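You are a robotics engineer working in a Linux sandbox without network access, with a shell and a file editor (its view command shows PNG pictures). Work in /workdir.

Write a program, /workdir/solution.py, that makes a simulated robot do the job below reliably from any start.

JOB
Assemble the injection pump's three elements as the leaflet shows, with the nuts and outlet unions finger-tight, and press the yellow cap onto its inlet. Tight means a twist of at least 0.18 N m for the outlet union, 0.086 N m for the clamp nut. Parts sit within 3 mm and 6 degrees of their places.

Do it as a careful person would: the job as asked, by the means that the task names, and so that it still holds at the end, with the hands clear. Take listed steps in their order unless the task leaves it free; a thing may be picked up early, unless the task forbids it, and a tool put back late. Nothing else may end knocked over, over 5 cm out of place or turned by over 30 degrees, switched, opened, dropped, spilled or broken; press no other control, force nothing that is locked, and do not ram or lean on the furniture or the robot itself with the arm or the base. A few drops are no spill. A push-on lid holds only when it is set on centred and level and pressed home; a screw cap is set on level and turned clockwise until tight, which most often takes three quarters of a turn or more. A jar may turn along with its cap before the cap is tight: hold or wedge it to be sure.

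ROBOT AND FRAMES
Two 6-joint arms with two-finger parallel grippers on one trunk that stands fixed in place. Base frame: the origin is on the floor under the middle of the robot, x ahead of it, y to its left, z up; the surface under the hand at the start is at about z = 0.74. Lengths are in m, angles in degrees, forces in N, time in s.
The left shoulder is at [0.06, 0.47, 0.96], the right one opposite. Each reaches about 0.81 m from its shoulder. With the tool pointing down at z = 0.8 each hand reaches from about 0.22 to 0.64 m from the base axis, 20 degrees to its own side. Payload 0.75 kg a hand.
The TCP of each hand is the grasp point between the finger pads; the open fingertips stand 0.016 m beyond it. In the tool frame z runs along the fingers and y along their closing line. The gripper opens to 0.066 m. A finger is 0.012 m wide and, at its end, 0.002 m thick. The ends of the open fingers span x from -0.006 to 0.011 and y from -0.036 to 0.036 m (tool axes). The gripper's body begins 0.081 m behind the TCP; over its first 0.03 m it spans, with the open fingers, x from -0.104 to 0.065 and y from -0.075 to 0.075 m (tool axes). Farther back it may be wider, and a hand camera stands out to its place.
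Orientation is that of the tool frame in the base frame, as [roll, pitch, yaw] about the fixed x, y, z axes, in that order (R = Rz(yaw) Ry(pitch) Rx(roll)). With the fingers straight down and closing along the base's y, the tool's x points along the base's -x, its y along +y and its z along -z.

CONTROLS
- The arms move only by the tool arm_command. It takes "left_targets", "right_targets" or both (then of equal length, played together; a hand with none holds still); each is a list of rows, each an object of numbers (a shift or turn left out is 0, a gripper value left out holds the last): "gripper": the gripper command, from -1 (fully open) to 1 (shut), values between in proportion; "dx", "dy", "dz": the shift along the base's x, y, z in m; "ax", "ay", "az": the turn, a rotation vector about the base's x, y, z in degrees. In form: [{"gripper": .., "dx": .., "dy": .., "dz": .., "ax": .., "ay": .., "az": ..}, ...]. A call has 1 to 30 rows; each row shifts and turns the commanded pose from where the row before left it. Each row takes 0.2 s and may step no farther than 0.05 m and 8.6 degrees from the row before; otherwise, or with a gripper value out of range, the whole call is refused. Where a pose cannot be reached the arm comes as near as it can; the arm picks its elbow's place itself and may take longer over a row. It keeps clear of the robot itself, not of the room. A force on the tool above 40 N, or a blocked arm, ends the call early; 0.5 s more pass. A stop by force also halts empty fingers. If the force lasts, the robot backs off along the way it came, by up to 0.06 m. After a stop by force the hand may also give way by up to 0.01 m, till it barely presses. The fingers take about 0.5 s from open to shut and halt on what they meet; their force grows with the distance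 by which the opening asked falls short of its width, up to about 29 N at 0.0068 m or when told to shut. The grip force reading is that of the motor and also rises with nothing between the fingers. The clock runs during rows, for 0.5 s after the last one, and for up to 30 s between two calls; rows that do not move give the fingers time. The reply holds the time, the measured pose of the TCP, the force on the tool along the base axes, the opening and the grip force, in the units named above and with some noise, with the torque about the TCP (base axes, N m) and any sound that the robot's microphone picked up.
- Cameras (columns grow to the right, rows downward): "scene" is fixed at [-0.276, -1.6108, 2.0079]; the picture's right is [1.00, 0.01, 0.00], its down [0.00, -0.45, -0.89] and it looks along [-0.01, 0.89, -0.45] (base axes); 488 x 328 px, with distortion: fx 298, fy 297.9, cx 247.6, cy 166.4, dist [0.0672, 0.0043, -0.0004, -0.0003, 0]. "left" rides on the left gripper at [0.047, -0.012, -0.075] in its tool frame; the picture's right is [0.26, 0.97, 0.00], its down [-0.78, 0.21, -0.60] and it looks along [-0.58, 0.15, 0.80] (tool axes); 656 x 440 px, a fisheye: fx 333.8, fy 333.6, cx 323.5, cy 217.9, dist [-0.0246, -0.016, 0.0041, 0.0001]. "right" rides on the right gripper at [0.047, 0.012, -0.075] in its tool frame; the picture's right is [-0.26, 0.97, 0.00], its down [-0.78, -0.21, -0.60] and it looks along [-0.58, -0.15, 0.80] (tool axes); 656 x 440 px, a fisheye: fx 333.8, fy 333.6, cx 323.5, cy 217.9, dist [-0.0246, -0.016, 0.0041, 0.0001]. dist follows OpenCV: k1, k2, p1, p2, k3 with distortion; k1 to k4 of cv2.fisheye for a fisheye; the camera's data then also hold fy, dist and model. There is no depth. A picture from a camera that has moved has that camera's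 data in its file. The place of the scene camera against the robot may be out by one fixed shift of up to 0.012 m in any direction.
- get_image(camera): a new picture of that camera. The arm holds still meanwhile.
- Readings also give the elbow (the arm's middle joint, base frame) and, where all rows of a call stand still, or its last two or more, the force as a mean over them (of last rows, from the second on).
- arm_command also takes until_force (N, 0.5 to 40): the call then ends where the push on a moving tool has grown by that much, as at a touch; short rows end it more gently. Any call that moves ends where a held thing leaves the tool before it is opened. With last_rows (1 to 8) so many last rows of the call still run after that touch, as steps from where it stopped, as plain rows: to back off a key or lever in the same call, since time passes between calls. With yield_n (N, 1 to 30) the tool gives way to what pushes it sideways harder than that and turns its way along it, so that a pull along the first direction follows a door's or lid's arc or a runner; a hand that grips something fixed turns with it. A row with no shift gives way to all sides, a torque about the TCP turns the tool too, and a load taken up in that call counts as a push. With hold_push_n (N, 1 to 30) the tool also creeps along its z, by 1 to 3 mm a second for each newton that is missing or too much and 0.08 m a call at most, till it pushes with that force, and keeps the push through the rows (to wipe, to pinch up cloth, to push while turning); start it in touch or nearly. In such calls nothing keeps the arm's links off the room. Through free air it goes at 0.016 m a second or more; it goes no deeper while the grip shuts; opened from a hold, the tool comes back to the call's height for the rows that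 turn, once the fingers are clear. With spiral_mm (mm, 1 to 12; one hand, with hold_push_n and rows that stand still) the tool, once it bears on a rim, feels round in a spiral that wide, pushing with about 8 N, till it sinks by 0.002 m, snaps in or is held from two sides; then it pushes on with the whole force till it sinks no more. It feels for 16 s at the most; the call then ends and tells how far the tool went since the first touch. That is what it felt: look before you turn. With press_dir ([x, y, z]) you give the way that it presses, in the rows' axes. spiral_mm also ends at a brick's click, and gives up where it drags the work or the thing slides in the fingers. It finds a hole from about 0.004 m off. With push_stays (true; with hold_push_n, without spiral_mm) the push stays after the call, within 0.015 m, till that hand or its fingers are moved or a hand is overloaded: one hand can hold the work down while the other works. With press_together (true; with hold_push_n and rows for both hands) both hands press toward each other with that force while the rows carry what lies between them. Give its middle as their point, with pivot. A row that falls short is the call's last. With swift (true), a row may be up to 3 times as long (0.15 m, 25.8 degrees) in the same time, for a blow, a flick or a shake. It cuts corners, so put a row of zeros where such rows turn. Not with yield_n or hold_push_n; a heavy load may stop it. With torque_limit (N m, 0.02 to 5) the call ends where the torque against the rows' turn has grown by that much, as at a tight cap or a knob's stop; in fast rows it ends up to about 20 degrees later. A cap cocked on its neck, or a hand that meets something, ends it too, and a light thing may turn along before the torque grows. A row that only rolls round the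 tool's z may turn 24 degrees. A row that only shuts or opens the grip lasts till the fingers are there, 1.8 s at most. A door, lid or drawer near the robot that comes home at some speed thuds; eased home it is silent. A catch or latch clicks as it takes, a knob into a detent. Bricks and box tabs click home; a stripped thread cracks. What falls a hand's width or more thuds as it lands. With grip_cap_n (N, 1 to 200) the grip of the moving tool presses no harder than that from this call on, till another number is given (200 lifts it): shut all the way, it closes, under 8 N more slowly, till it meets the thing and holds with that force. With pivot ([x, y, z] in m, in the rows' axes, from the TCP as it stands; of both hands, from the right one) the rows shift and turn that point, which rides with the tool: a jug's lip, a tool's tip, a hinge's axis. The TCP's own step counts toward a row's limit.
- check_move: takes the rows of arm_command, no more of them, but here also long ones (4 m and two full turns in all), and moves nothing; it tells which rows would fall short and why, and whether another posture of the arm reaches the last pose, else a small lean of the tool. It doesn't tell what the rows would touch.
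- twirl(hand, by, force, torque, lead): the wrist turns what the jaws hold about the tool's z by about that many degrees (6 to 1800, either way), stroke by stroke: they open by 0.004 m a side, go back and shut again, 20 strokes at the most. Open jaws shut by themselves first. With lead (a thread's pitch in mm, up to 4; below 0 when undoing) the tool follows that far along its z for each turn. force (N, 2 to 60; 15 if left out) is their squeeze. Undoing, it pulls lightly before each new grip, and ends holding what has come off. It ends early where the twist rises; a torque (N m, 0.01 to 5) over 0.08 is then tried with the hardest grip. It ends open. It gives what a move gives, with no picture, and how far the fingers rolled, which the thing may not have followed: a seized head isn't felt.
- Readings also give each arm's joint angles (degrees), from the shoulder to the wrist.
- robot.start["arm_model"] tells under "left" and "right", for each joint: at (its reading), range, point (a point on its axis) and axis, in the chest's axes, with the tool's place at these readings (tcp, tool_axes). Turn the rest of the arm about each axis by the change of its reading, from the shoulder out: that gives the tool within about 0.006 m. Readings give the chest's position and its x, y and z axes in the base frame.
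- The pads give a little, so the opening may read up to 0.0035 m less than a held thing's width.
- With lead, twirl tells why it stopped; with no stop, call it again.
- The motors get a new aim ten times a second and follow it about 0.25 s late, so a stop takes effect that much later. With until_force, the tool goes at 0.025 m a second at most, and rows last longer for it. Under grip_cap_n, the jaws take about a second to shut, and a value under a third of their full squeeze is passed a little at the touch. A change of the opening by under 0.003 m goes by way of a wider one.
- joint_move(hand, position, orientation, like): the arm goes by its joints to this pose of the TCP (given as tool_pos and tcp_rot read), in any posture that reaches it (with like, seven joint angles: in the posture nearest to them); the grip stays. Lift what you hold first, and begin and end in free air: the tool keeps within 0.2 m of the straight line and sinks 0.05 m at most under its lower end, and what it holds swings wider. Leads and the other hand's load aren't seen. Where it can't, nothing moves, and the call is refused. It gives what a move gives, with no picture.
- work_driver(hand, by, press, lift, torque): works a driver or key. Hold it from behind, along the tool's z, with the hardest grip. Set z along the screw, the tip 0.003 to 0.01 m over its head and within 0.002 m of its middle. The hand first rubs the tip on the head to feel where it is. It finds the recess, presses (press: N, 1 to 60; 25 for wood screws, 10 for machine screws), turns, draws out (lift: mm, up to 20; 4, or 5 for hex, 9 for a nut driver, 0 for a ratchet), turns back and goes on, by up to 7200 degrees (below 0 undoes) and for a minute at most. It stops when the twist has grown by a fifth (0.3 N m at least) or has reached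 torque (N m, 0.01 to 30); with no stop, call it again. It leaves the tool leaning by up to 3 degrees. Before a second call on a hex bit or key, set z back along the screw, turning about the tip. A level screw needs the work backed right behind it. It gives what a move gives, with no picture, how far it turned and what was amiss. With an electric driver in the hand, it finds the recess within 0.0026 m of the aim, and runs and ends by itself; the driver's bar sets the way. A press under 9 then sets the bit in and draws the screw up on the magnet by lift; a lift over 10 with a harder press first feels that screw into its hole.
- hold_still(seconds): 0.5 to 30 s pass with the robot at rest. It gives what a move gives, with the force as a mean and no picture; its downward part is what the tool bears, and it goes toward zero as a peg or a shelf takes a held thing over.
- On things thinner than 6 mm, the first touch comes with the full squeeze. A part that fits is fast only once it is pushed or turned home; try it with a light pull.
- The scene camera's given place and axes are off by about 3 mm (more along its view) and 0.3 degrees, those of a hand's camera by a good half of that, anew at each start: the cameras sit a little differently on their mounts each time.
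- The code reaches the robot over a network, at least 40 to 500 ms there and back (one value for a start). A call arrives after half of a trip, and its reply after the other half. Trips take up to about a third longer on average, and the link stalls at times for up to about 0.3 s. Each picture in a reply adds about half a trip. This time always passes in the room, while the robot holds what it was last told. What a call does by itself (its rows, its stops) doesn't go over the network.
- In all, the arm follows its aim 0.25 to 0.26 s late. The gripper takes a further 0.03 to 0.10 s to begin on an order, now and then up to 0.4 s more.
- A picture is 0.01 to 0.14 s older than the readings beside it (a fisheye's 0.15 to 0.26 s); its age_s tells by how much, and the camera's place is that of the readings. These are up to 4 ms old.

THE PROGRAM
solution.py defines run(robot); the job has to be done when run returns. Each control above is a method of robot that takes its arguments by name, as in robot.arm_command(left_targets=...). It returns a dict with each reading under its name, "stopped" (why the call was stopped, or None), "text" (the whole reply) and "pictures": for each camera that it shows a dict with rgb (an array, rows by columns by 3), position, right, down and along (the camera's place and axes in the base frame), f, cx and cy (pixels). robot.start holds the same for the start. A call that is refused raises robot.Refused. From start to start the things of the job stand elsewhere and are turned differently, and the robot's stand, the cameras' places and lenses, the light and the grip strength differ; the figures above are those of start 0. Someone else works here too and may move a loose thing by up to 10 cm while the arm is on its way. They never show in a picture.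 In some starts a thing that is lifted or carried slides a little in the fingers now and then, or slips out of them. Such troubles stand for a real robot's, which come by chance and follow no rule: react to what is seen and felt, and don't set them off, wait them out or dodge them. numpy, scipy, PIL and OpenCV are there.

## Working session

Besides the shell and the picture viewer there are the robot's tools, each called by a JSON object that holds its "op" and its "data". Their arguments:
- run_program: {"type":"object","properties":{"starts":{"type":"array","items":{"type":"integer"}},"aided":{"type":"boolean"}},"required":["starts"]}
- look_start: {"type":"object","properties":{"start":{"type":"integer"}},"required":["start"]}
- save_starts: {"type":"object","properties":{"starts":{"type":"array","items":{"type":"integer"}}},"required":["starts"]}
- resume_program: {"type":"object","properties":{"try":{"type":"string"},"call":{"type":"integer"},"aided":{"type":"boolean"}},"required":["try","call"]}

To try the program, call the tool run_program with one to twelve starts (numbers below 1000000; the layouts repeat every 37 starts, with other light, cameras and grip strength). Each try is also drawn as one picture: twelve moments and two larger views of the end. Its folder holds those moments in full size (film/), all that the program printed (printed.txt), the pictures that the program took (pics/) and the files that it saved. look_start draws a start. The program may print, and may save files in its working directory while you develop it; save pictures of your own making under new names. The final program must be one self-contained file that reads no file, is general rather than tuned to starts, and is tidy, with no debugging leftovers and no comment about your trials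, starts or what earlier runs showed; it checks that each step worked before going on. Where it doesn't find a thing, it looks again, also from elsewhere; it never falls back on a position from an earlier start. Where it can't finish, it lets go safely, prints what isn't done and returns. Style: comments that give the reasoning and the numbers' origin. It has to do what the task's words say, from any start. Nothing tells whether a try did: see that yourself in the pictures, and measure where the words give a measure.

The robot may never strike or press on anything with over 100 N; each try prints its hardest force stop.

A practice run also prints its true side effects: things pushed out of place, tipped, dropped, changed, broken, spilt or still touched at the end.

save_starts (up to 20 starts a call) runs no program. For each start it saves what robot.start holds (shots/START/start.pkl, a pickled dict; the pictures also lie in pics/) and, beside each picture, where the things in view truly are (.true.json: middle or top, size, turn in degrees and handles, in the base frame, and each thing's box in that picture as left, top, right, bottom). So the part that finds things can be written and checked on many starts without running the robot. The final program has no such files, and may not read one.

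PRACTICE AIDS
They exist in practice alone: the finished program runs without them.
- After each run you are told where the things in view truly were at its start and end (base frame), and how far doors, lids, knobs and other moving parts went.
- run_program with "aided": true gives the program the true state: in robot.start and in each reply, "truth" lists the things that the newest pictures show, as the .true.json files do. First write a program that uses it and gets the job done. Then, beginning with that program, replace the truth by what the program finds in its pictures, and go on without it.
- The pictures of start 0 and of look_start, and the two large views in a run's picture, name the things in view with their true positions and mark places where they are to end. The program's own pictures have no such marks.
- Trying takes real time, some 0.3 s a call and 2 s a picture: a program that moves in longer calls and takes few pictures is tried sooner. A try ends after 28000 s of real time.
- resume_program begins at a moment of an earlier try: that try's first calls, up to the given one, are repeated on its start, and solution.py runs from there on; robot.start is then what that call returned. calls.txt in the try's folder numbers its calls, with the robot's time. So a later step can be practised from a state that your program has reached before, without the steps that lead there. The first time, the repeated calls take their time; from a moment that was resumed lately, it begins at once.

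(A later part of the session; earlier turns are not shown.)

```bash
cd /workdir && cat src/55_plan.py src/60_handle.py
```

```text
# ---------------------------------------------------------------- choosing how to grip

SPARE = 14 * MM         # how much wider than a part the jaws open
STAND_OFF = 65 * MM     # from here the camera sees a part whole, just below the fingertips
STROKE = 60 * DEG       # from one pair of a hexagon's flats to the next
SPINS = np.arange(36) * 10 * DEG

# grip: the tool's pose in the part's frame. width: the part's between the pads. goal: its pose when put down.
Plan = collections.namedtuple('Plan', 'merit arm part grip width goal')


def best(plans):
    """The plan of the highest merit, or one with no arm if none will do."""
    return max([Plan(-np.inf, *[None] * 5), *plans], key=lambda plan: plan.merit)


def backed(tool, distance):
    return tool @ pose((0, 0, -distance))


def heading_of(tool):
    return np.arctan2(-tool[0, 1], tool[1, 1])


def grips(kind, anyhow):
    """Ways to grip a part: tool pose, width, and turns of that round the part, each with what speaks against it.

    To be fitted, a part is held near its top with the camera underneath, and a hexagon by its flats.
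    Just to be moved or stood up, it may be held anyhow."""
    if kind is PLATE:
        # Across the plate near its middle, or its weight would swing it. The hand leans along it, and to fit
        # it also to the side, which keeps the shoulder off its stop. On the bare table it has to grip high.
        ways = itertools.product((-6, -10, -14), (0, 5.5), (50, 46, 54), (10, 6, 14))
        for offset, height, lean, side in [(0, 5.5, lean, 0) for lean in range(0, 51, 10)] if anyhow else ways:
            grip = pose(np.array([0, offset, height]) * MM, rot_y(-side * DEG) @ leaning(90 * DEG, lean * DEG))
            against = (abs(offset + 6) + height + abs(lean - 50) + abs(side - 10)) / 3 * (not anyhow)
            yield grip @ pose(-PAD), kind.width, [(0, against), (np.pi, against)]
        # By the web between two holes, for which it may lie farther off.
        for offset, lean in itertools.product((-25, 25), range(-10, 61, 10)) if anyhow else ():
            grip = pose(np.array([0, offset, 5.5]) * MM, leaning(0, lean * DEG))
            yield grip @ pose(-PAD), 18 * MM, [(0, 0), (np.pi, 0)]
        return
    for rank, (height, width) in enumerate(kind.holds if anyhow else kind.holds[:1]):
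        leans = range(15, 56, 5)
        if anyhow:      # from the end that the hold is nearer to, or from the side
            leans = [-90, -75, *range(-60, 75, 5), 80, 90] if height > 0.4 * kind.height else range(125, 181, 10)
        askew = np.abs(wrap(SPINS, STROKE)) / DEG * (kind.period == STROKE and width == kind.width)
        for lean in leans:
            # The steeper the camera looks down, the better it sees into holes.
            against = min(abs(lean - 15) / 15, 2.5) - 1 + 2 * rank + askew / 5
            spins = [pair for pair, off in zip(zip(SPINS, against), askew) if anyhow or off < 1]
            yield pose(height * UP, leaning(0, lean * DEG)) @ pose(-PAD), width, spins


class Planner(Bench):
    """Rates ways to pick a part up and put it down."""

    def clearance(self, tools, opening, but=()):
        points = gripper_points(round(opening, 3))
        floor = TABLE - 5 * MM * (points[:, 2] > 0)       # only the fingertips may brush the table
        return room(np.array([apply(tool, points) for tool in tools]), self.bodies(*but), 8 * MM, floor).min()

    def will_do(self, arm, tool, opening, but=()):
        """Whether a planned pose is still fair, now that the part has been measured anew."""
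        return comfortable(arm.joints_for(tool), 5 * DEG) and self.clearance([tool], opening, but) > -4 * MM

    def rate(self, arm, tool, width, but, rise=45 * MM, sweep=0, slide=None):
        """Merit of a grip, with the ways there and away, and with a sweep round the part's axis or a slide.

        It is the room for the gripper in mm, up to 8, less something for a stretched or twisted arm
        and for each time that such a grip has failed."""
        if tool[2, 2] > -np.cos(65 * DEG) or not comfortable(arm.joints_for(tool)):
            return -np.inf
        pad = pose(apply(tool, PAD))
        away = -STAND_OFF * tool[:3, 2] if slide is None else slide
        tools = [tool, pose(away / 3) @ tool, pose(away) @ tool, lifted(tool, rise)]
        tools += [pad @ spun(share * sweep) @ inverse(pad) @ tool for share in (-0.5, -0.25, 0.25, 0.5) if sweep]
        joints = list(itertools.takewhile(comfortable, map(arm.joints_for, tools)))
        if len(joints) < len(tools):
            return -np.inf
        elbow, wrist = np.min(joints, 0)[[2, 4]] / DEG
        twist = abs(wrap(heading_of(tool) - bearing(arm.hand, tool[:3, 3]))) / DEG
        failures = sum(arm is other and np.abs(gap(tool, old) / np.repeat([10 * MM, 15 * DEG], 3)).max() < 1
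                       for other, old in self.misses)
        return (self.clearance(tools, width + SPARE, but) / MM - 3 * failures
                + min(elbow - 50, 0) / 5 + min(wrist - 30, 0) / 8 - min(twist, 80) / 40)

    def plan(self, arm, part, holds, goals, drawback, **way):
        """The best way for an arm to take a part to one of the goals, turned about its own axis as need be."""
        options = []
        for grip, width, spins in holds:
            picks = [(self.rate(arm, part.pose @ spun(spin) @ grip, width, [part]), spin, against)
                     for spin, against in spins]
            for goal in goals if max(picks)[0] > -3 else ():
                put = self.rate(arm, goal @ grip, width, [part], **way)
                options += [Plan(min(pick, put) + (pick + put) / 4 - against - drawback(goal @ spun(-spin)),
                                 arm, part, spun(spin) @ grip, width, goal @ spun(-spin))
                            for pick, spin, against in picks if min(pick, put) > -3]
        return best(options)

    def plan_fitting(self, parts, place):
        """The best way to take one of these parts straight to a place on the pump."""
        def drawback(goal):
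            return np.inf if place.kind.keyed and abs(wrap(yaw_of(inverse(home) @ goal), np.pi)) > DEG else 0

        home = self.pump @ lifted(place.pose, 0 if place.pitch else place.stop)
        goals = [home @ spun(spin) for spin in (SPINS[::18] if place.kind is PLATE else SPINS)]
        return best(self.plan(arm, part, grips(place.kind, False), goals, drawback,
                              rise=place.entry + 12 * MM, sweep=STROKE * bool(place.pitch))
                    for arm in self.arms.values() for part in parts)

    def free_spots(self, part, near):
        """Two bare spots: one in the middle, which both arms reach, and one that is handier for the nearer arm."""
        def clearance(spot):
            points = apply(pose(spot + 10 * MM * UP, self.pump[:3, :3]), part.kind.points * [1, 1, 0])
            return room(points, self.bodies(part), 70 * MM, floor=0)

        return [max((np.array([x, side + y, TABLE]) for y in (0.02, -0.02, 0.06, -0.07, 0.11, -0.12)
                     for x in (0.38, 0.35)), key=clearance) for side in (0, np.copysign(0.23, near[1]))]

    def rests(self, kind, spots, fallen, spin=0):
        """Poses in which a part that is gripped with this spin can be put down.

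        If a fallen one cannot be turned quite upright, it may be left to rock back from well short of
        where it would tip, or go on its side. The plate has its rack, where the fingers can reach below it."""
        stances = [np.eye(4)]
        if fallen and kind is not PLATE:
            rock = 0.75 * (np.arctan2(kind.shape[0].extent, kind.height / 2) - 8 * DEG)
            stances += [kind.stance(tilt) @ spun(-90 * DEG - spin) for tilt in (rock, -rock, tilt_of(kind.stances[1]))]
        return ([pose(spot, self.pump[:3, :3] @ rot_z(yaw)) @ pose(Part(kind, stance).middle * (UP - 1)) @ stance
                 for spot in spots[:1 + fallen] for stance in stances for yaw in SPINS[::2]]
                + [rack.pose @ spun(half) for rack in self.layout if rack.kind is kind is PLATE for half in (0, np.pi)])

    def disorder(self, part, spots):
        """How far a part is from handy. That is upright at the first spot and turned as on the pump, or on its rack.

        On its side, it best lies with its foot pointing away from the robot."""
        if any(rack.kind is part.kind is PLATE and np.linalg.norm(rack.middle - part.middle) < 3 * MM
               for rack in self.layout):
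            return -4
        away = 2 * [*(np.linalg.norm((part.middle - spots)[:, :2], axis=1) < 40 * MM), True].index(True)
        askew = part.kind.keyed * abs(wrap(yaw_of(inverse(self.pump) @ part.pose), np.pi)) / (15 * DEG)
        if tilt_of(part.pose) < 45 * DEG:
            return away + askew + 3 * (tilt_of(part.pose) > 3 * DEG)
        return away + 16 + 4 * part.pose[0, 2] + 12 * (tilt_of(part.pose) > 135 * DEG)

    def plan_shift(self, part):
        """The best way to make a part handier. It may take a step on its side to get upright."""
        def drawback(goal):
            disorder = self.disorder(Part(part.kind, goal), spots)
            return disorder if disorder < present - 1 else np.inf

        spots = self.free_spots(part, part.middle)
        present = np.inf if part.pose[2, 3] > self.pump[2, 3] - 50 * MM else self.disorder(part, spots)
        goals = self.rests(part.kind, spots, fallen=not part.stands) if present > 1 else []
        return best(self.plan(arm, part, grips(part.kind, True), goals, drawback) for arm in self.arms.values())

    def handiness(self, part, placed):
        """The merit of the best grip on a part if it had this pose, and nothing loose were in the way."""
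        return max(self.rate(arm, placed @ spun(spin) @ grip, width, self.loose) for arm in self.arms.values()
                   for grip, width, spins in grips(part.kind, not part.stands) for spin, _ in spins)

    def way_out(self, part):
        """The shortest slide over the bare table to where a part can be gripped well, or None."""
        points = apply(part.pose, part.kind.points)
        lengths = np.arange(25, 90, 15) * MM if points[:, 2].min() < TABLE + 3 * MM else ()
        for length in lengths:
            slides = [length * rot_z(heading)[:, 0] for heading in SPINS[::2]]
            merits = [room(np.linspace(points, points + slide, 5)[1:], self.bodies(part), 4 * MM, 0).min() > 3 * MM
                      and self.handiness(part, pose(slide) @ part.pose) for slide in slides]
            if max(merits) > 5:
                return slides[np.argmax(merits)]

    def plan_raking(self, part, start, slide):
        """The best way to hold a long part by its top and draw its foot along a slide, at a slant if need be.

        start: where the middle of what pushes is to begin. That lies 6 mm up from the foot."""
        plans, turns = [], [turn(slant * DEG * rot_z(way)[:, 0]) for slant in (20, 35) for way in SPINS[::3]]
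        for rake in (other for other in self.loose if other.kind in (BARREL, UNION) and other is not part):
            holds = [hold for hold in grips(rake.kind, True) if apply(hold[0], PAD)[2] > 50 * MM][::2]
            goals = [backed(pose(start, axes), 6 * MM) @ spun(spin) for axes in [np.eye(3), *turns] for spin in SPINS]
            free = room(np.array([apply(goal, rake.kind.points) for goal in goals]), self.bodies(rake), 3 * MM)
            goals = list(itertools.compress(goals, free > 2 * MM))
            plans += [self.plan(arm, rake, holds, goals, lambda goal: 3 * tilt_of(goal), slide=slide)
                      for arm in self.arms.values()]
        return best(plans)


# ---------------------------------------------------------------- picking a part up and putting it in

class Place:
    """Where a part belongs, in the pump's frame. Given in mm, kept in m.

    entry: the height above its home at which it can first touch something.
    stop: the height at which it is let go, or at which its thread takes.
    twist: the torque in N m that counts as tight."""

    def __init__(self, kind, x, y, z, entry, stop, pitch=0, twist=0):
        self.kind, self.pose = kind, pose(np.array([x, y, z]) * MM)
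        self.entry, self.stop, self.pitch, self.twist = entry * MM, stop * MM, pitch * MM, twist
        self.name = kind.name + (' at y = %d mm' % y if kind.count > 1 else '')

    def is_home(self, placed):
        """Whether a part with this pose is well within the 3 mm and 6 degrees that the task allows."""
        return (np.linalg.norm(placed[:3, 3] - self.pose[:3, 3]) < 2.8 * MM and tilt_of(placed) < 5 * DEG
                and abs(wrap(yaw_of(placed), np.pi)) * self.kind.keyed < 5 * DEG)


class Hands(Planner):
    """The moves that handle one part."""

    def inspect(self, view, part):
        """Measure a loose part anew from close up. Since it was last seen, it may have been moved."""
        kind, ways = part.kind, view.camera[:3, :2].T
        starts = [start @ spun(angle) for angle in kind.turns for start in around(part.pose, ways * 3.5 * MM)]
        fit = measure(view, kind, starts, part.prior(), self.bodies(part))
        note('inspect', gap(fit.pose, part.pose) * U6, fit.match, fit.count, Truth(view, kind, fit.pose, self))
        if not fit.sure(0.45, 15):
            self.loose.remove(part)
            self.refuted.append(part)
            raise Trouble('the %s is no longer where it was' % kind.name)
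        for rack in self.layout:
            rack.pose = fit.pose if rack.pose is part.pose else rack.pose
        part.pose = fit.pose

    def fetch(self, plan):
        """Pick a part up. Gives the plan for the rest of its way."""
        arm, part, kind = self.use(plan.arm.hand), plan.part, plan.part.kind
        note('fetch', arm.hand, kind.name, plan.merit, np.arccos(-plan.grip[2, 2]) / DEG, heading_of(plan.goal @ plan.grip) / DEG, tilt_of(part.pose) / DEG, tilt_of(plan.goal) / DEG)
        self.focus = part.middle
        self.misses.append((arm, part.pose @ plan.grip))        # until the jaws have the part
        self.travel(arm, backed(part.pose @ plan.grip, STAND_OFF), plan.width + SPARE)
        self.inspect(arm.look(), part)
        tool = part.pose @ plan.grip
        if not self.will_do(arm, tool, arm.opening, [part]):
            raise Trouble('the %s has to be gripped another way' % kind.name)
        arm.glide(lifted(tool, 1 * MM), 7 * MM)
        arm.hone(tool, PAD, 1.2 * MM, 1.5 * MM)
        arm.rest()
        arm.jaws(0)
        note('closed', arm.width / MM, gap(arm.tool, tool) * U6)
        self.loose.remove(part)
        if not 0.5 < arm.width / plan.width < 1.5:
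            self.refuted.append(part)
            raise Trouble('the jaws did not close on the %s as they should' % kind.name)
        self.misses.pop()
        # The jaws have centred it, and turned a hexagon to lie flat on them.
        held = inverse(arm.tool) @ part.pose
        held[1, 3] -= apply(held, apply(plan.grip, PAD))[1]
        turned = spun(wrap(heading_of(plan.grip), STROKE) * (kind.period == STROKE and plan.width == kind.width))
        arm.held = Part(kind, held @ turned)
        arm.glide(lifted(arm.tool, 40 * MM), 4 * MM)
        self.in_hand(arm, arm.look())
        return plan._replace(goal=plan.goal @ turned)

    def in_hand(self, arm, view):
        """Measure the held part. It can slide down between the pads; a heavy one can do so far, and swing."""
        kind, expected = arm.held.kind, arm.tool @ arm.held.pose
        across, pad = arm.tool[:3, 1], apply(arm.tool, PAD)
        ahead = np.cross(across, UP) / np.linalg.norm(np.cross(across, UP))
        axes = np.c_[ahead, across, np.cross(ahead, across)]
        prior = about(np.diag(1 / np.array([1 * MM, 0.25 * MM, 1.5 * MM, 1 * DEG, 2 * DEG, 2 * DEG]) ** 2),
                      axes, pad - expected[:3, 3])

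        def starts(slides, swings=(0,), spins=(0,)):
            return [pose(pad + axes[:, 2] * slide * MM, turn(across * swing * DEG)) @ pose(-pad) @ expected @ spun(spin)
                    for spin in spins for swing in swings for slide in slides]

        whole = View(view.picture, view.camera)     # the part lies in front of the fingers
        fit = measure(whole, kind, starts((0, -2, 2, -4, 4, -6, -8)), prior)
        if fit.match < 0.5 and kind.mass > 0.1:
            wider = (starts(range(-10, -40, -2)) + starts((0, -3), spins=kind.turns[1:])
                     + starts((0, -3, -6), swings=sorted(range(-30, 31, 4), key=abs)))
            fit = best_fit([whole], kind.shape, wider, prior, fit=fit)
        note('in hand', gap(fit.pose, expected) * U6, fit.match, fit.count, Truth(view, kind, fit.pose, self))
        if fit.sure(0.38, 15):
            arm.held.pose = inverse(arm.tool) @ fit.pose
        return whole

    def carry(self, arm, tool):
        """Take the held part to a pose over the pump.

        A barrel or union would bounce far, so it goes low and by the open front, where it stays within reach."""
        front = pose(-0.125 * self.pump[:3, 3] * (1 - UP) / np.linalg.norm(self.pump[:2, 3])) @ tool
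        drops = np.arange((front @ arm.held.pose)[2, 3] - TABLE - 45 * MM, 0, -15 * MM)
        for porch in (lifted(front, -drop) for drop in drops if arm.held.kind in (BARREL, UNION)):
            if all(map(comfortable, map(arm.joints_for, (porch, front)))) and self.room_along(arm, [porch], arm.width) > 20 * MM:
                self.travel(arm, porch)
                self.travel(arm, front)
                break
        self.travel(arm, tool)

    def pump_in(self, view, part):
        """The pump's pose as this picture has it, which cancels what is left of the arm's errors here."""
        fit = Fit([view], self.assembly, self.pump, firm(1.5 * MM, 0.15 * DEG), [(part.kind.shape, part.pose)],
                  reaches=(6, 4, 3, 2))
        note('pump', gap(fit.pose, self.pump) * U6, fit.match, fit.count)
        return fit.pose if fit.sure(0.4, 60) else self.pump

    def peer(self, arm, place, swing):
        """A picture of a place from some way off, from a direction swung out to the arm's side."""
        middle = apply(self.pump @ place.pose, (place.kind.height + place.entry / 2) * UP)
        heading = bearing(arm.hand, middle) - MIRROR[arm.hand] * swing
        return self.pictures(arm, [facing(middle, heading, 35 * DEG, 0, 0.235)])[0]

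    def gauge(self, arm, place, both):
        """Measure the held part, and give the pump's pose as this arm has to go by it.

        One camera tells depth poorly, so the other one may be asked as well. The plate needs that one
        alone, as it hides the pump from the hand that holds it."""
        kind, pump, views = place.kind, self.pump, []
        view = arm.look()
        whole = self.in_hand(arm, view)
        held = Part(kind, arm.tool @ arm.held.pose)
        if kind is not PLATE:
            pump, views = self.pump_in(view, held), [whole]
        if both or kind is PLATE:
            view = self.peer(self.other(arm), place, 15 * DEG)
            self.use(arm.hand)
            view.camera = pump @ inverse(self.pump_in(view, held)) @ view.camera
            for hull in finger_hulls(arm.width):
                view.cover(apply(inverse(view.camera) @ arm.tool, hull), 1)
            fit = best_fit(views + [view], kind.shape, around(held.pose, np.eye(3) * 2.5 * MM), firm(2 * MM, 1 * DEG),
                           [(self.assembly, pump)])
            note('watched', gap(fit.pose, held.pose) * U6, fit.match, fit.count)
            if fit.sure(0.4, 40):
                arm.held.pose = inverse(arm.tool) @ fit.pose
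        return pump

    def set_down(self, arm, goal):
        """Put the held part on the table or its rack. One put on its side may roll, and is looked for again."""
        part = Part(arm.held.kind, goal)
        self.focus = part.middle
        self.travel(arm, lifted(goal, 30 * MM) @ inverse(arm.held.pose))
        self.in_hand(arm, arm.look())
        tool = goal @ inverse(arm.held.pose)
        arm.glide(lifted(tool, 6 * MM), 6 * MM)
        with contextlib.suppress(Trouble):      # what meets the table early is down too
            arm.hone(lifted(tool, 5 * MM), PAD, 1.5 * MM, 3 * MM)
            arm.glide(lifted(tool, -2.5 * MM), 3 * MM)
        placed = arm.tool @ arm.held.pose
        note('down', gap(placed, goal) * U6)
        self.let_go(arm)
        if part.stands:
            self.loose.append(Part(part.kind, pose([*placed[:2, 3], goal[2, 3]], rot_z(yaw_of(placed)))))

    def put_away(self, arm):
        """Put the held part down as handily as the grip allows."""
        def merit(goal):
            return self.rate(arm, goal @ grip, arm.width, [part]) - self.disorder(Part(part.kind, goal), spots)

        part, grip, spots = arm.held, inverse(arm.held.pose), self.free_spots(arm.held, arm.tool[:3, 3])
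        self.set_down(arm, max(self.rests(part.kind, spots, True, heading_of(grip)), key=merit))

    def let_go(self, arm):
        arm.rest()
        arm.held = None
        arm.jaws(min(arm.width + SPARE, FULL_OPENING))
        arm.glide(backed(arm.tool, STAND_OFF))

    def sink(self, arm, place, home):
        """Go down in stages, so that a part caught on a rim bears a few newtons only, and rub it free."""
        def height():
            return (arm.tool @ arm.held.pose)[2, 3] - home[2, 3]

        def tool(level):
            return lifted(home, level) @ inverse(arm.held.pose)

        arm.hone(tool(place.entry + 4 * MM), arm.held.pose[:3, 3], 0.6 * MM, 2 * MM, place.kind.radius * place.kind.keyed)
        radii, goal, lowest = [1 * MM, 1.7 * MM, 2.4 * MM], place.entry + 1 * MM, place.stop - 2 * MM
        while goal > lowest:
            goal = max(goal - 11 * MM, lowest)
            arm.glide(tool(goal), 2.5 * MM)
            note('  at', goal / MM, gap(arm.tool @ arm.held.pose, home)[:5] * U6[:5])
            while height() > goal + 4.5 * MM:
                if not radii:
                    return False
                self.rub(arm, tool(max(goal - 1 * MM, height() - 6 * MM)), radii.pop(0))
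                arm.glide(tool(goal - 1 * MM), 2.5 * MM)
                note('  rubbed', gap(arm.tool @ arm.held.pose, home)[:5] * U6[:5])
        return True

    def rub(self, arm, tool, radius):
        """Move the held part round in a small circle, turning it a little to and fro."""
        foot = pose(apply(tool, arm.held.pose[:3, 3]))
        twist = min(radius / arm.held.kind.radius, 3 * DEG) * arm.held.kind.keyed
        moves = [pose(radius * rot_z(a)[:, 0], rot_z(twist * np.sin(2.5 * a))) for a in np.arange(12) * 45 * DEG]
        arm.follow(arm.path_for(foot @ move @ inverse(foot) @ tool for move in moves))

    def locate(self, view, place):
        """The best fit of the part anywhere between its entry and its home, with its pose in the pump's frame."""
        kind = place.kind
        pump = self.pump_in(view, Part(kind, self.pump @ place.pose))
        starts = [pump @ lifted(place.pose, height) @ spun(yaw) for height in np.arange(0, place.entry + 2 * MM, 2.5 * MM)
                  for yaw in kind.turns if height < 10 * MM or not (yaw and kind.keyed)]
        fit = measure(view, kind, starts, firm([1 * MM, 1 * MM, 1.5 * MM], 2 * DEG, 8 * DEG), [(self.assembly, pump)])
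        note('locate', gap(inverse(pump) @ fit.pose, place.pose) * U6, fit.match, fit.count, Truth(view, kind, fit.pose, self))
        fit.pose = inverse(pump) @ fit.pose
        return fit

    def swing(self, arm, placed, grip, first, last):
        """Joint angles that carry a grip round its part's axis, from one angle to another."""
        rows = 2 + int(abs(last - first) / (14 * DEG))
        shares = (eased(rows) + np.linspace(0, 1, rows + 1)[1:]) / 2
        return arm.path_for(placed @ spun(first + share * (last - first)) @ grip for share in shares)

    def run_down(self, plan, place, height, first):
        """Turn a nut or union down its thread, flat by flat. Tells whether it came tight.

        height: about how far it has to go. first: the angle at which the jaws now meet its flats.
        The arm leans too far to use its roll joint, so the whole hand swings round the thread. When the
        part stops, its corners force the jaws apart, which takes the full grip times the length of a flat:
        0.2 N m for the nut and 0.4 N m for the union, twice what is asked. For the last strokes the hand
        goes in thirds, so as to stop at the first sign of that."""
        arm, kind, last, lift = plan.arm, place.kind, -STROKE / 2, 0
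        for _ in range(int(6 * height / place.pitch) + 20):
            placed, careful = lifted(plan.goal, max(height, 0) + lift), height < place.pitch / 2
            arm.rest()
            back = self.swing(arm, placed, plan.grip, wrap(heading_of(arm.tool) - heading_of(placed @ plan.grip)), first)
            on = [] if careful else self.swing(arm, placed, plan.grip, first, last)
            # The jaws take three rows to open clear of the corners, and three to shut.
            arm.play([arm.aim] + arm.aims_for(back + back[-1:] * 3 + on),
                     [kind.width + 11 * MM] * (len(back) + 3) + [0] * (len(on) + 1), swift=True)
            width, high = arm.width, apply(arm.tool, PAD)[2] - apply(placed @ plan.grip, PAD)[2] + lift
            note('~', height / MM, arm.width / MM, arm.reply[arm.hand + '_torque'][2], high / MM, lift / MM, Truth(arm, kind, plan.goal, self))
            if not 0.85 < width / kind.width < 1.25:
                return False        # the jaws are not on the hexagon
            angles = np.linspace(first, last, 2 + int((first - last) / (21 * DEG)))
            for before, after in zip(angles, angles[1:]) if careful else ():
                arm.follow(self.swing(arm, placed, plan.grip, before, after))
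                torque = arm.reply[arm.hand + '_torque'][2]
                note('   ~', arm.width / MM, torque)
                # While the part turns freely, the width keeps within 0.3 mm and friction reads as under 0.2 N m.
                if arm.width > width + 0.45 * MM or torque > 0.2 + 1.2 * place.twist:
                    return True
                if arm.width < 0.85 * kind.width:
                    break
                width = min(width, arm.width)
            height -= place.pitch * (first - last) / (2 * np.pi)
            first, lift = STROKE / 2, np.clip(lift - 0.5 * high, -4 * MM, 4 * MM)
        return False
```

```bash
cd /workdir && cat src/70_job.py src/26_models.py
```

```text
# ---------------------------------------------------------------- the job

# The leaflet's order. The middle union goes first, while its neighbours are not yet in the way.
PLACES = ([Place(BARREL, 0, y, -36, entry=36, stop=0) for y in ELEMENTS]
          + [Place(PLATE, 0, 0, 7, entry=23, stop=7)]
          + [Place(NUT, 0, y, 13, entry=16, stop=7.6, pitch=1.25, twist=0.086) for y in STUDS]
          + [Place(SEAT, 0, y, 11, entry=13, stop=5) for y in ELEMENTS]
          + [Place(VALVE, 0, y, 19, entry=14, stop=2) for y in ELEMENTS]
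          + [Place(SPRING, 0, y, 40, entry=6, stop=0) for y in ELEMENTS[::-1]]
          + [Place(UNION, 0, y, 17, entry=41, stop=6, pitch=1.5, twist=0.18) for y in (0, -50, 50)]
          + [Place(CAP, *INLET, -15, entry=13, stop=5)])


class Job(Hands):
    def __init__(self, robot):
        super().__init__(robot)
        self.begun = None       # the plan by which a part may have been left at the present place

    def bring(self, place):
        """Pick up a part for a place with an arm that can put it there. Gives the plan followed."""
        for _ in range(6):
            if self.missing() != self.unfound or not any(part.kind is place.kind for part in self.loose):
                self.hunt()
            parts = [part for part in self.loose if part.kind is place.kind]
            if not parts:
                raise Trouble('no %s was found' % place.kind.name)
            plan = self.plan_fitting(parts, place)
            note('plan', plan.merit)
            # With less than about 2 mm of room, it is worth moving the part or a neighbour first.
            shift = self.detour(parts, place, plan) if plan.merit < 2 else None
            if shift:
                self.set_down(shift.arm, self.fetch(shift).goal)
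            elif plan.arm:
                return self.fetch(plan)
            elif not any(map(self.rake, parts)):
                break
        raise Trouble('no %s can be gripped' % place.kind.name)

    def detour(self, parts, place, plan):
        """A plan to make one of these parts handier, or else to clear a neighbour away. None if neither helps."""
        def distance(other):
            return min(np.linalg.norm(other.middle - part.middle) for part in parts)

        shift = best(map(self.plan_shift, parts))
        if shift.arm and (not plan.arm or shift.merit > max(plan.merit, 0)):
            return shift
        for other in sorted((other for other in self.loose if other not in parts), key=distance)[:3]:
            self.loose.remove(other)
            without = best([self.plan_fitting(parts, place), *map(self.plan_shift, parts)])
            self.loose.append(other)
            shift = self.plan_shift(other) if without.merit > plan.merit + 2 else best([])
            if shift.merit > max(plan.merit, 0):
                return shift

    def rake(self, part):
        """Push a part that no hand can get at to a better spot, with a long part. Tells whether there is a way."""
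        slide = self.way_out(part)
        if slide is None:
            return False
        # The rake's foot, 22 mm wide, comes down a little behind the part and passes just over the table.
        run_up = unit(slide) * (((part.middle - apply(part.pose, part.kind.points)) @ unit(slide)).max() + 16 * MM)
        slide = slide + unit(slide) * 10 * MM
        plan = self.plan_raking(part, (part.middle - run_up) * (1 - UP) + (TABLE + 18 * MM) * UP, slide)
        note('rake', part.kind.name, part.middle / MM, slide / MM, plan.merit)
        if plan.merit < 0:
            return False
        arm, start = plan.arm, self.fetch(plan).goal
        self.travel(arm, lifted(start, 40 * MM) @ inverse(arm.held.pose))
        self.in_hand(arm, arm.look())
        tool = start @ inverse(arm.held.pose)
        arm.glide(tool, 6 * MM)
        arm.hone(tool, arm.held.pose[:3, 3], 1.5 * MM, 3 * MM)
        self.loose.remove(part)
        arm.glide(pose(slide) @ tool, 4 * MM)
        arm.glide(lifted(arm.tool, 40 * MM), 6 * MM)
        self.put_away(arm)
        self.focus = part.middle + slide
        self.hunt()
        return True

    def rake_out(self):
        """While there are long parts to do it with, rake out what stands too far behind the pump."""
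        for _ in range(4):
            behind = [part for part in self.loose if 0 < (part.middle - self.pump[:3, 3])[0]
                      and abs((part.middle - self.pump[:3, 3])[1]) < 0.19]
            if not any(self.handiness(part, part.pose) < 1 and self.rake(part) for part in behind):
                break

    def insert(self, plan, place):
        """Lower the held part to its stop."""
        def tool(height):
            return lifted(home, height) @ inverse(arm.held.pose)

        arm, turned = plan.arm, spun(yaw_of(inverse(self.pump) @ plan.goal))
        home = self.pump @ place.pose @ turned
        self.focus = home[:3, 3]
        self.carry(arm, tool(place.entry + 30 * MM))
        for again in range(3):
            arm.glide(tool(place.entry + 8 * MM), 7 * MM)
            home = self.gauge(arm, place, both=again) @ place.pose @ turned
            if not self.will_do(arm, tool(place.stop), arm.width):
                raise Trouble('the %s sits badly in the jaws' % place.kind.name)
            self.begun, arm.heard = plan._replace(goal=home), ''
            if self.sink(arm, place, home):
                return
        raise Trouble('the %s does not go in' % place.kind.name)

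    def fasten(self, plan, place):
        """Fasten the part that is held at its stop, and let go. Tells whether it is fast."""
        arm, fast = plan.arm, True
        if place.pitch:
            # Half a stroke with a light push starts the thread.
            start = lifted(plan.goal, place.stop - 3 * MM)
            arm.follow(arm.path_for(start @ spun(-share * STROKE / 2) @ inverse(arm.held.pose) for share in eased(8)))
            arm.held = None
            fast = self.run_down(plan, place, place.stop - place.pitch / 12, STROKE / 2)
        for force in (4, 8, 12, 16) if place.kind is CAP else ():
            if 'snap' not in arm.heard:
                arm.press(force)
                note('pressed', force, arm.heard)
        self.let_go(arm)
        return arm.heard.rfind('snap') > arm.heard.rfind('pop') if place.kind is CAP else fast

    def sightings(self, arm, place):
        """What is seen at a place: first from where the hand has let go, then from farther off."""
        if place.kind is not PLATE:
            yield self.locate(arm.look(), place)
        for swing in (-15, 15):
            yield self.locate(self.peer(arm, place, swing * DEG), place)

    def examine(self, arm, place, fast):
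        """The pose of the part at a place, or None if it is not there."""
        kind, fits = place.kind, []
        # The black barrel and the glossy union show faint edges. What came tight or snapped on was also felt.
        clear = 0.44 if kind in (BARREL, UNION) or fast and kind in (NUT, CAP) else 0.55
        for fit in self.sightings(arm, place):
            if fit.sure(clear, 35) and (not fast or place.is_home(fit.pose)):
                return fit.pose
            fits += [fit] * fit.sure(0.38, 35)
        fit = max(fits, key=lambda fit: fit.match, default=None)
        if fit and fit.match < clear:
            # So faint a likeness counts only if the part is nowhere on the table.
            self.hunt()
            if kind not in self.missing():
                return None
            print('%s: seen only faintly' % place.name)
        return fit.pose if fit else None

    def settle(self, plan, place, fast):
        """See that the part at a place is home. One on its thread is turned on; any other is loose again."""
        kind = place.kind
        for _ in range(3):
            seen = self.examine(self.use(plan.arm.hand), place, fast)
            if seen is None:
                self.begun = None
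                raise Trouble('the %s is not in its place' % kind.name)
            if fast and place.is_home(seen):
                return self.record(place, Part(kind, place.pose @ spun(yaw_of(seen) * (not kind.keyed))))
            height = seen[2, 3] - place.pose[2, 3]
            if not place.pitch or height > place.stop + 3 * MM:
                self.loose.append(Part(kind, self.pump @ pose(seen[:3, 3], rot_z(yaw_of(seen)))))
                raise Trouble('the %s does not sit right' % kind.name)
            arm, height = self.use(plan.arm.hand), np.clip(height, 0, place.stop)
            tool = lifted(plan.goal, height) @ plan.grip
            self.travel(arm, backed(tool, STAND_OFF), kind.width + SPARE)
            arm.glide(tool, 7 * MM)
            first = wrap(yaw_of(inverse(plan.goal) @ self.pump @ seen), STROKE)
            fast = self.run_down(plan, place, height - 1 * MM, first)       # the height seen may be 1 mm out
            self.let_go(arm)
        raise Trouble('the %s does not come tight' % kind.name)

    def attempt(self, place):
        fast = not place.pitch and place.kind is not CAP
        if not self.built and not self.begun:
            self.rake_out()
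        if not (self.begun and place.kind in self.missing()):
            self.insert(self.bring(place), place)
            fast = self.fasten(self.begun, place)
        self.settle(self.begun, place, fast)

    def withdraw(self, arm):
        """Get a hand away from whatever it was at, with its part if it still has that."""
        held, arm.held = arm.held, None
        if held:
            arm.jaws(0)
        if held and arm.width > EMPTY:
            arm.held = held
        else:
            self.focus = apply(arm.tool, PAD) if held else self.focus
            arm.jaws(arm.opening or min(arm.width + SPARE, FULL_OPENING))
        away = lifted(arm.tool, 50 * MM) if arm.held else backed(arm.tool, 40 * MM)
        if comfortable(arm.joints_for(away), 8 * DEG) and away[2, 3] < TABLE + 0.3:
            arm.glide(away, 4 * MM)
        if arm.held:
            self.in_hand(arm, arm.look())

    def clear_hands(self):
        """After trouble: withdraw, and put down what is still held."""
        for arm in self.arms.values():
            if not arm.parked:
                self.withdraw(arm)
        for arm in self.arms.values():
            if arm.held:
                self.put_away(self.use(arm.hand))

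    def mount(self, place):
        """Try a place up to ten times, but not beyond the same trouble three times in a row."""
        self.begun, troubles = None, []
        while len(troubles) < 10 and troubles[-3:] != troubles[-1:] * 3 or not troubles:
            try:
                if troubles:
                    self.clear_hands()
                return self.attempt(place)
            except Trouble as trouble:
                troubles.append(str(trouble))
                print('%s: %s' % (place.name, trouble))
                note_trouble(self)
        raise Trouble('the %s could not be fitted' % place.name)

    def retire(self):
        """Put down what is held and take both hands away."""
        for _ in range(3):
            try:
                self.clear_hands()
                for arm in self.arms.values():
                    self.park(arm)
                return
            except Trouble as trouble:
                print('Clearing the hands: %s' % trouble)


def run(robot):
    job = Job(robot)
    try:
        job.survey()
        for place in PLACES:
            job.mount(place)
    except Trouble as trouble:
        print('Stopped: %s. Not done: %s.' % (trouble, ', '.join(place.name for place in PLACES if place not in job.built)))
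    job.retire()

# ---------------------------------------------------------------- the gripper, the pump and its parts

FULL_OPENING = 66 * MM
PAD = np.array([3.5, 0, 13]) * MM       # the middle of the fingertips, where they pinch
TABLE = 0.74
PLAIN = dict(rims=(False, False), sides=False)      # in the way, but with no sharp edges to go by
TRUNK = [Prism(0, 1000, corners=oblong(370, 1400), **PLAIN)]    # check_move lets the gripper come no nearer


def finger_edges(width):
    """The two long edges and the end of each finger's inner face, in the tool frame."""
    edges = [[(9.2, 3.8, 12.3), (13.9, 13.8, -10.9)], [(-3.4, 0.4, 11.4), (-20.5, 5.1, -36.3)],
             [(1.4, -0.1, 16.4), (6.1, 0, 16.7)]]
    return [Mark((np.array(edge) + [0, width / MM / 2, 0]) * [1, side, 1]) for edge in edges for side in (-1, 1)]


def finger_hulls(width):
    """Convex pieces of both fingers in the tool frame, as the hand cameras show them."""
    blade = [(x, y, 14.7) for x in (-1.2, 8.7) for y in (0.3, 1.6)]
    blade += [(18.5, 5.5, -33), (18.5, 24.5, -33), (-22, 6.5, -42), (-22, 27, -42)]
    blade += [(x, y, -58) for x in (-27, 18) for y in (8.2, 27)]
    knuckle = [(16.5 + 10 * np.cos(a), y, -48 + 10 * np.sin(a)) for a in np.arange(12) * np.pi / 6 for y in (7, 28)]
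    root = list(itertools.product((-22, 20), (8.5, 29), (-56, -82)))
    return [(np.array(piece) * MM + [0, width / 2, 0]) * [1, side, 1]
            for piece in (blade, knuckle, root) for side in (-1, 1)]


@functools.lru_cache
def gripper_points(opening):
    """Points all over the gripper's edges in the tool frame, to test for room."""
    boxes = [((-22, 22), (-75, 75), (-103, -78)),       # rail
             ((35, 66), (-28, 28), (-105, -72)),        # hand camera, on either hand
             ((-125, -40), (-25, 25), (-145, -92)),     # housing on the other side
             ((-42, 25), (-30, 30), (-200, -103))]      # wrist
    hulls = finger_hulls(opening) + [np.array(list(itertools.product(*box))) * MM for box in boxes]
    points = np.vstack([np.linspace(a, b, int(np.linalg.norm(b - a) / (7 * MM)) + 2)
                        for hull in hulls for a, b in itertools.combinations(hull, 2)])
    cells = points / np.where(points[:, 2:] > -25 * MM, 3 * MM, 12 * MM)
    return points[np.unique(np.round(cells), axis=0, return_index=True)[1]]


# The pump's frame lies in the middle of its top face, with y along the row of elements.
ELEMENTS = (-50, 0, 50)
STUDS = (-90, 90)
PUMP_HEIGHT = 124 * MM
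INLET = (-58, 72)
PUMP_BODY = [Prism(-124, -114, corners=oblong(146, 306), at=(-5.5, -17.5), **PLAIN),
             *[Prism(-114, -108, 19, at=bolt, **PLAIN) for bolt in itertools.product((-65.5, 54.5), (-159, 123))],
             Prism(-116, -8, corners=oblong(70, 208), **PLAIN),
             Prism(-116, -42, corners=oblong(86, 208), **PLAIN),
             Prism(-116, -14, corners=oblong(88, 55), at=(0, -131.5), **PLAIN),
             Prism(-95, -55, corners=oblong(50, 40), at=(-60, -22), **PLAIN),
             Prism(-100, -50, corners=oblong(50, 18), at=(0, 113), **PLAIN),
             Prism(-86, -64, corners=oblong(22, 24), at=(0, 134), **PLAIN)]
PUMP = [Prism(-20, 0, corners=oblong(63.1, 204.3, 5.3), holes=[(0, y, 25) for y in ELEMENTS],
              rims=(False, True), sides=False),
        *[Prism(0, 7.7, 17.7, at=(0, y)) for y in STUDS],
        *[Prism(7.7, 27.2, 7.6, at=(0, y)) for y in STUDS],
        *[Prism(0, 6, 5.8, at=(x, y), rims=(False, False)) for x in (-21, 21) for y in ELEMENTS],
        Mark([(-35.4, y, z) for y, z in ((47.5, -8.4), (-91.2, -8.4), (-91.2, -36.9), (47.5, -36.9), (47.5, -8.4))]),
        Mark([(-35.4, y, z) for y, z in ((13.1, -13.3), (-57.1, -13.3), (-57.1, -33.3), (13.1, -33.3), (13.1, -13.3))]),
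        Prism(-3, -2, 11.5, at=INLET, holes=[(0, 0, 5.5)], rims=(False, True), sides=False),
        Prism(-16.4, -3, 13.8, at=INLET, rims=(False, False)),
        Prism(-22, -16.4, corners=np.fliplr(hexagon(18.8))[::-1], at=INLET),
        Prism(-50, -22, 26, at=INLET, **PLAIN),
        *PUMP_BODY]


class Kind:
    """A kind of part: its shape, how it rests and where it is gripped. Given in mm and degrees.

    holds: heights above its foot at which the pads can hold it, each with its width there.
    look: ranges of its warmth and brightness, see tint.
    rest: the height of its foot above the table as it is laid out, upright and perhaps in a holder.
    falls: the tilts with which it can come to rest on the bare table, on its side first.
    period: the turn after which it looks the same; 0 if it is round.
    sign: what to look for while its turn is unknown."""

    def __init__(self, name, count, shape, holds, look, falls, rest=0, mass=0.02, period=0, holder=(), sign=None):
        self.name, self.count, self.shape, self.sign, self.holder = name, count, shape, sign or shape, list(holder)
        self.holds, self.look, self.mass, self.period = np.array(holds) * MM, np.array(look), mass, period * DEG
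        self.grip, self.width = self.holds[0]       # the hold by which it is fitted
        self.keyed = period == 180                  # whether its turn matters on the pump
        self.height = max(prism.high for prism in shape)
        # Turns from which to start fits, so that one is near enough. A long plate's turn is never in doubt.
        self.turns = wrap(np.arange(0, period * (self.height > 8 * MM) or 1, 20), period or 1) * DEG
        self.radius = max(prism.extent for prism in shape)
        self.points = np.vstack([points for prism in shape for z in (prism.low, prism.high)
                                 for points, _ in prism.rim(z, 4 * MM)])
        self.stances = [pose(rest * MM * UP)] + [self.stance(tilt * DEG) for tilt in falls]

    def stance(self, tilt):
        """Its pose when it rests on level zero with this tilt. A flat part rests on its long edge."""
        tilted = pose(axes=rot_x(tilt) if self.height > self.radius else rot_y(tilt))
        return lifted(tilted, -apply(tilted, self.points)[:, 2].min())


TOP, LOW, BARE = dict(rims=(False, True)), dict(rims=(True, False)), dict(rims=(False, False))
BARREL = Kind('barrel', 3, [Prism(0, 35, 22, **BARE),
                            Prism(35, 43, corners=lozenge(32, 15, 21), holes=[(x, 0, 6.8) for x in (-21, 21)]),
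                            Prism(43, 60, 30, holes=[(0, 0, 22.4)], **TOP)],
              holds=[(54, 30), (8, 22)], look=((-1, 0.5), (-3, -0.25)), falls=(82, 0, 180), rest=6, mass=0.22, period=180,
              holder=[Prism(-6, 24, corners=oblong(45, 58), **PLAIN)],
              sign=[Prism(0, 35, 22, **LOW), Prism(35, 43, 32, **PLAIN), Prism(43, 60, 30, holes=[(0, 0, 22.4)], **TOP)])
PLATE = Kind('clamp plate', 1, [Prism(0, 6, corners=oblong(43.5, 203.5, 7.4),
                                      holes=[(0, y, 33.6) for y in ELEMENTS] + [(0, y, 11) for y in STUDS])],
             holds=[(0, 44)], look=((-1, 2), (-1, 1)), falls=(0, 27), rest=16, mass=0.3, period=180,
             holder=[Prism(-16, -12, corners=oblong(36, 170), **PLAIN),
                     *[Prism(-12, -1, corners=oblong(36, 10), at=(0, y), **PLAIN) for y in (-72.5, 72.5)]],
             sign=[Prism(0, 6, 60, holes=[(0, 0, 33.6)], **TOP)])
NUT = Kind('clamp nut', 2, [Prism(0, 1.9, 18.3), Prism(1.9, 10.6, corners=hexagon(13.5), holes=[(0, 0, 8.8)])],
           holds=[(10.6, 13.5), (1, 18)], look=((-0.2, 0.35), (-0.4, 0.5)), falls=(104, 180), period=60)
SEAT = Kind('valve seat', 3, [Prism(0.3, 5.7, 21.7), Prism(5.7, 21.8, 14.7, holes=[(0, 0, 9.7)])],
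            holds=[(20, 15), (2, 22)], look=((-0.2, 0.35), (-0.4, 0.5)), falls=(102, 180))
VALVE = Kind('delivery valve', 3, [Prism(1.2, 14.2, 6.9, **LOW), Prism(14.2, 21, 11.1), Prism(21, 26.3, 6.1, **TOP)],
             holds=[(20.5, 12)], look=((-0.2, 0.55), (-0.4, 1)), falls=(79, 0), rest=6,
             holder=[Prism(-6, 10, corners=oblong(28, 36), **PLAIN)])
SPRING = Kind('delivery spring', 3, [Prism(0.7, 17.3, 10.7, holes=[(0, 0, 10)])],
              holds=[(15.5, 12)], look=((-0.2, 0.9), (-2, -0.35)), falls=(90, 0), rest=6)
# The spring from close up: four open coils between two flat ones.
COILS = Wire([rot_z(2 * np.pi * turns) @ [4.9, 0, np.interp(turns, (0, 1, 5, 6), (1, 1.5, 16.5, 17))]
              for turns in np.arange(0, 6, 0.05)])
UNION = Kind('outlet union', 3, [Prism(0.4, 8.3, 21.8, **LOW), Prism(8.3, 29.8, corners=hexagon(26)),
                                 Prism(29.8, 42.1, 21.8), Prism(42.1, 57, 13.4, **BARE),
                                 Prism(57, 58, 11.6, holes=[(0, 0, 2.5)], sides=False, **TOP)],
             holds=[(27.5, 26), (38.5, 22), (52, 14), (14, 26)], look=((0.45, 3), (-0.5, 1)), falls=(90, 180),
             mass=0.14, period=60)
CAP = Kind('dust cap', 1, [Prism(0.4, 15.6, 19.9)], holds=[(10, 20), (6, 20)], look=((0.45, 3), (0.05, 1)),
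           falls=(90, 180))
# In the order of search: what is found easily is kept out of the search for the rest.
KINDS = (BARREL, UNION, PLATE, CAP, SEAT, NUT, SPRING, VALVE)
```

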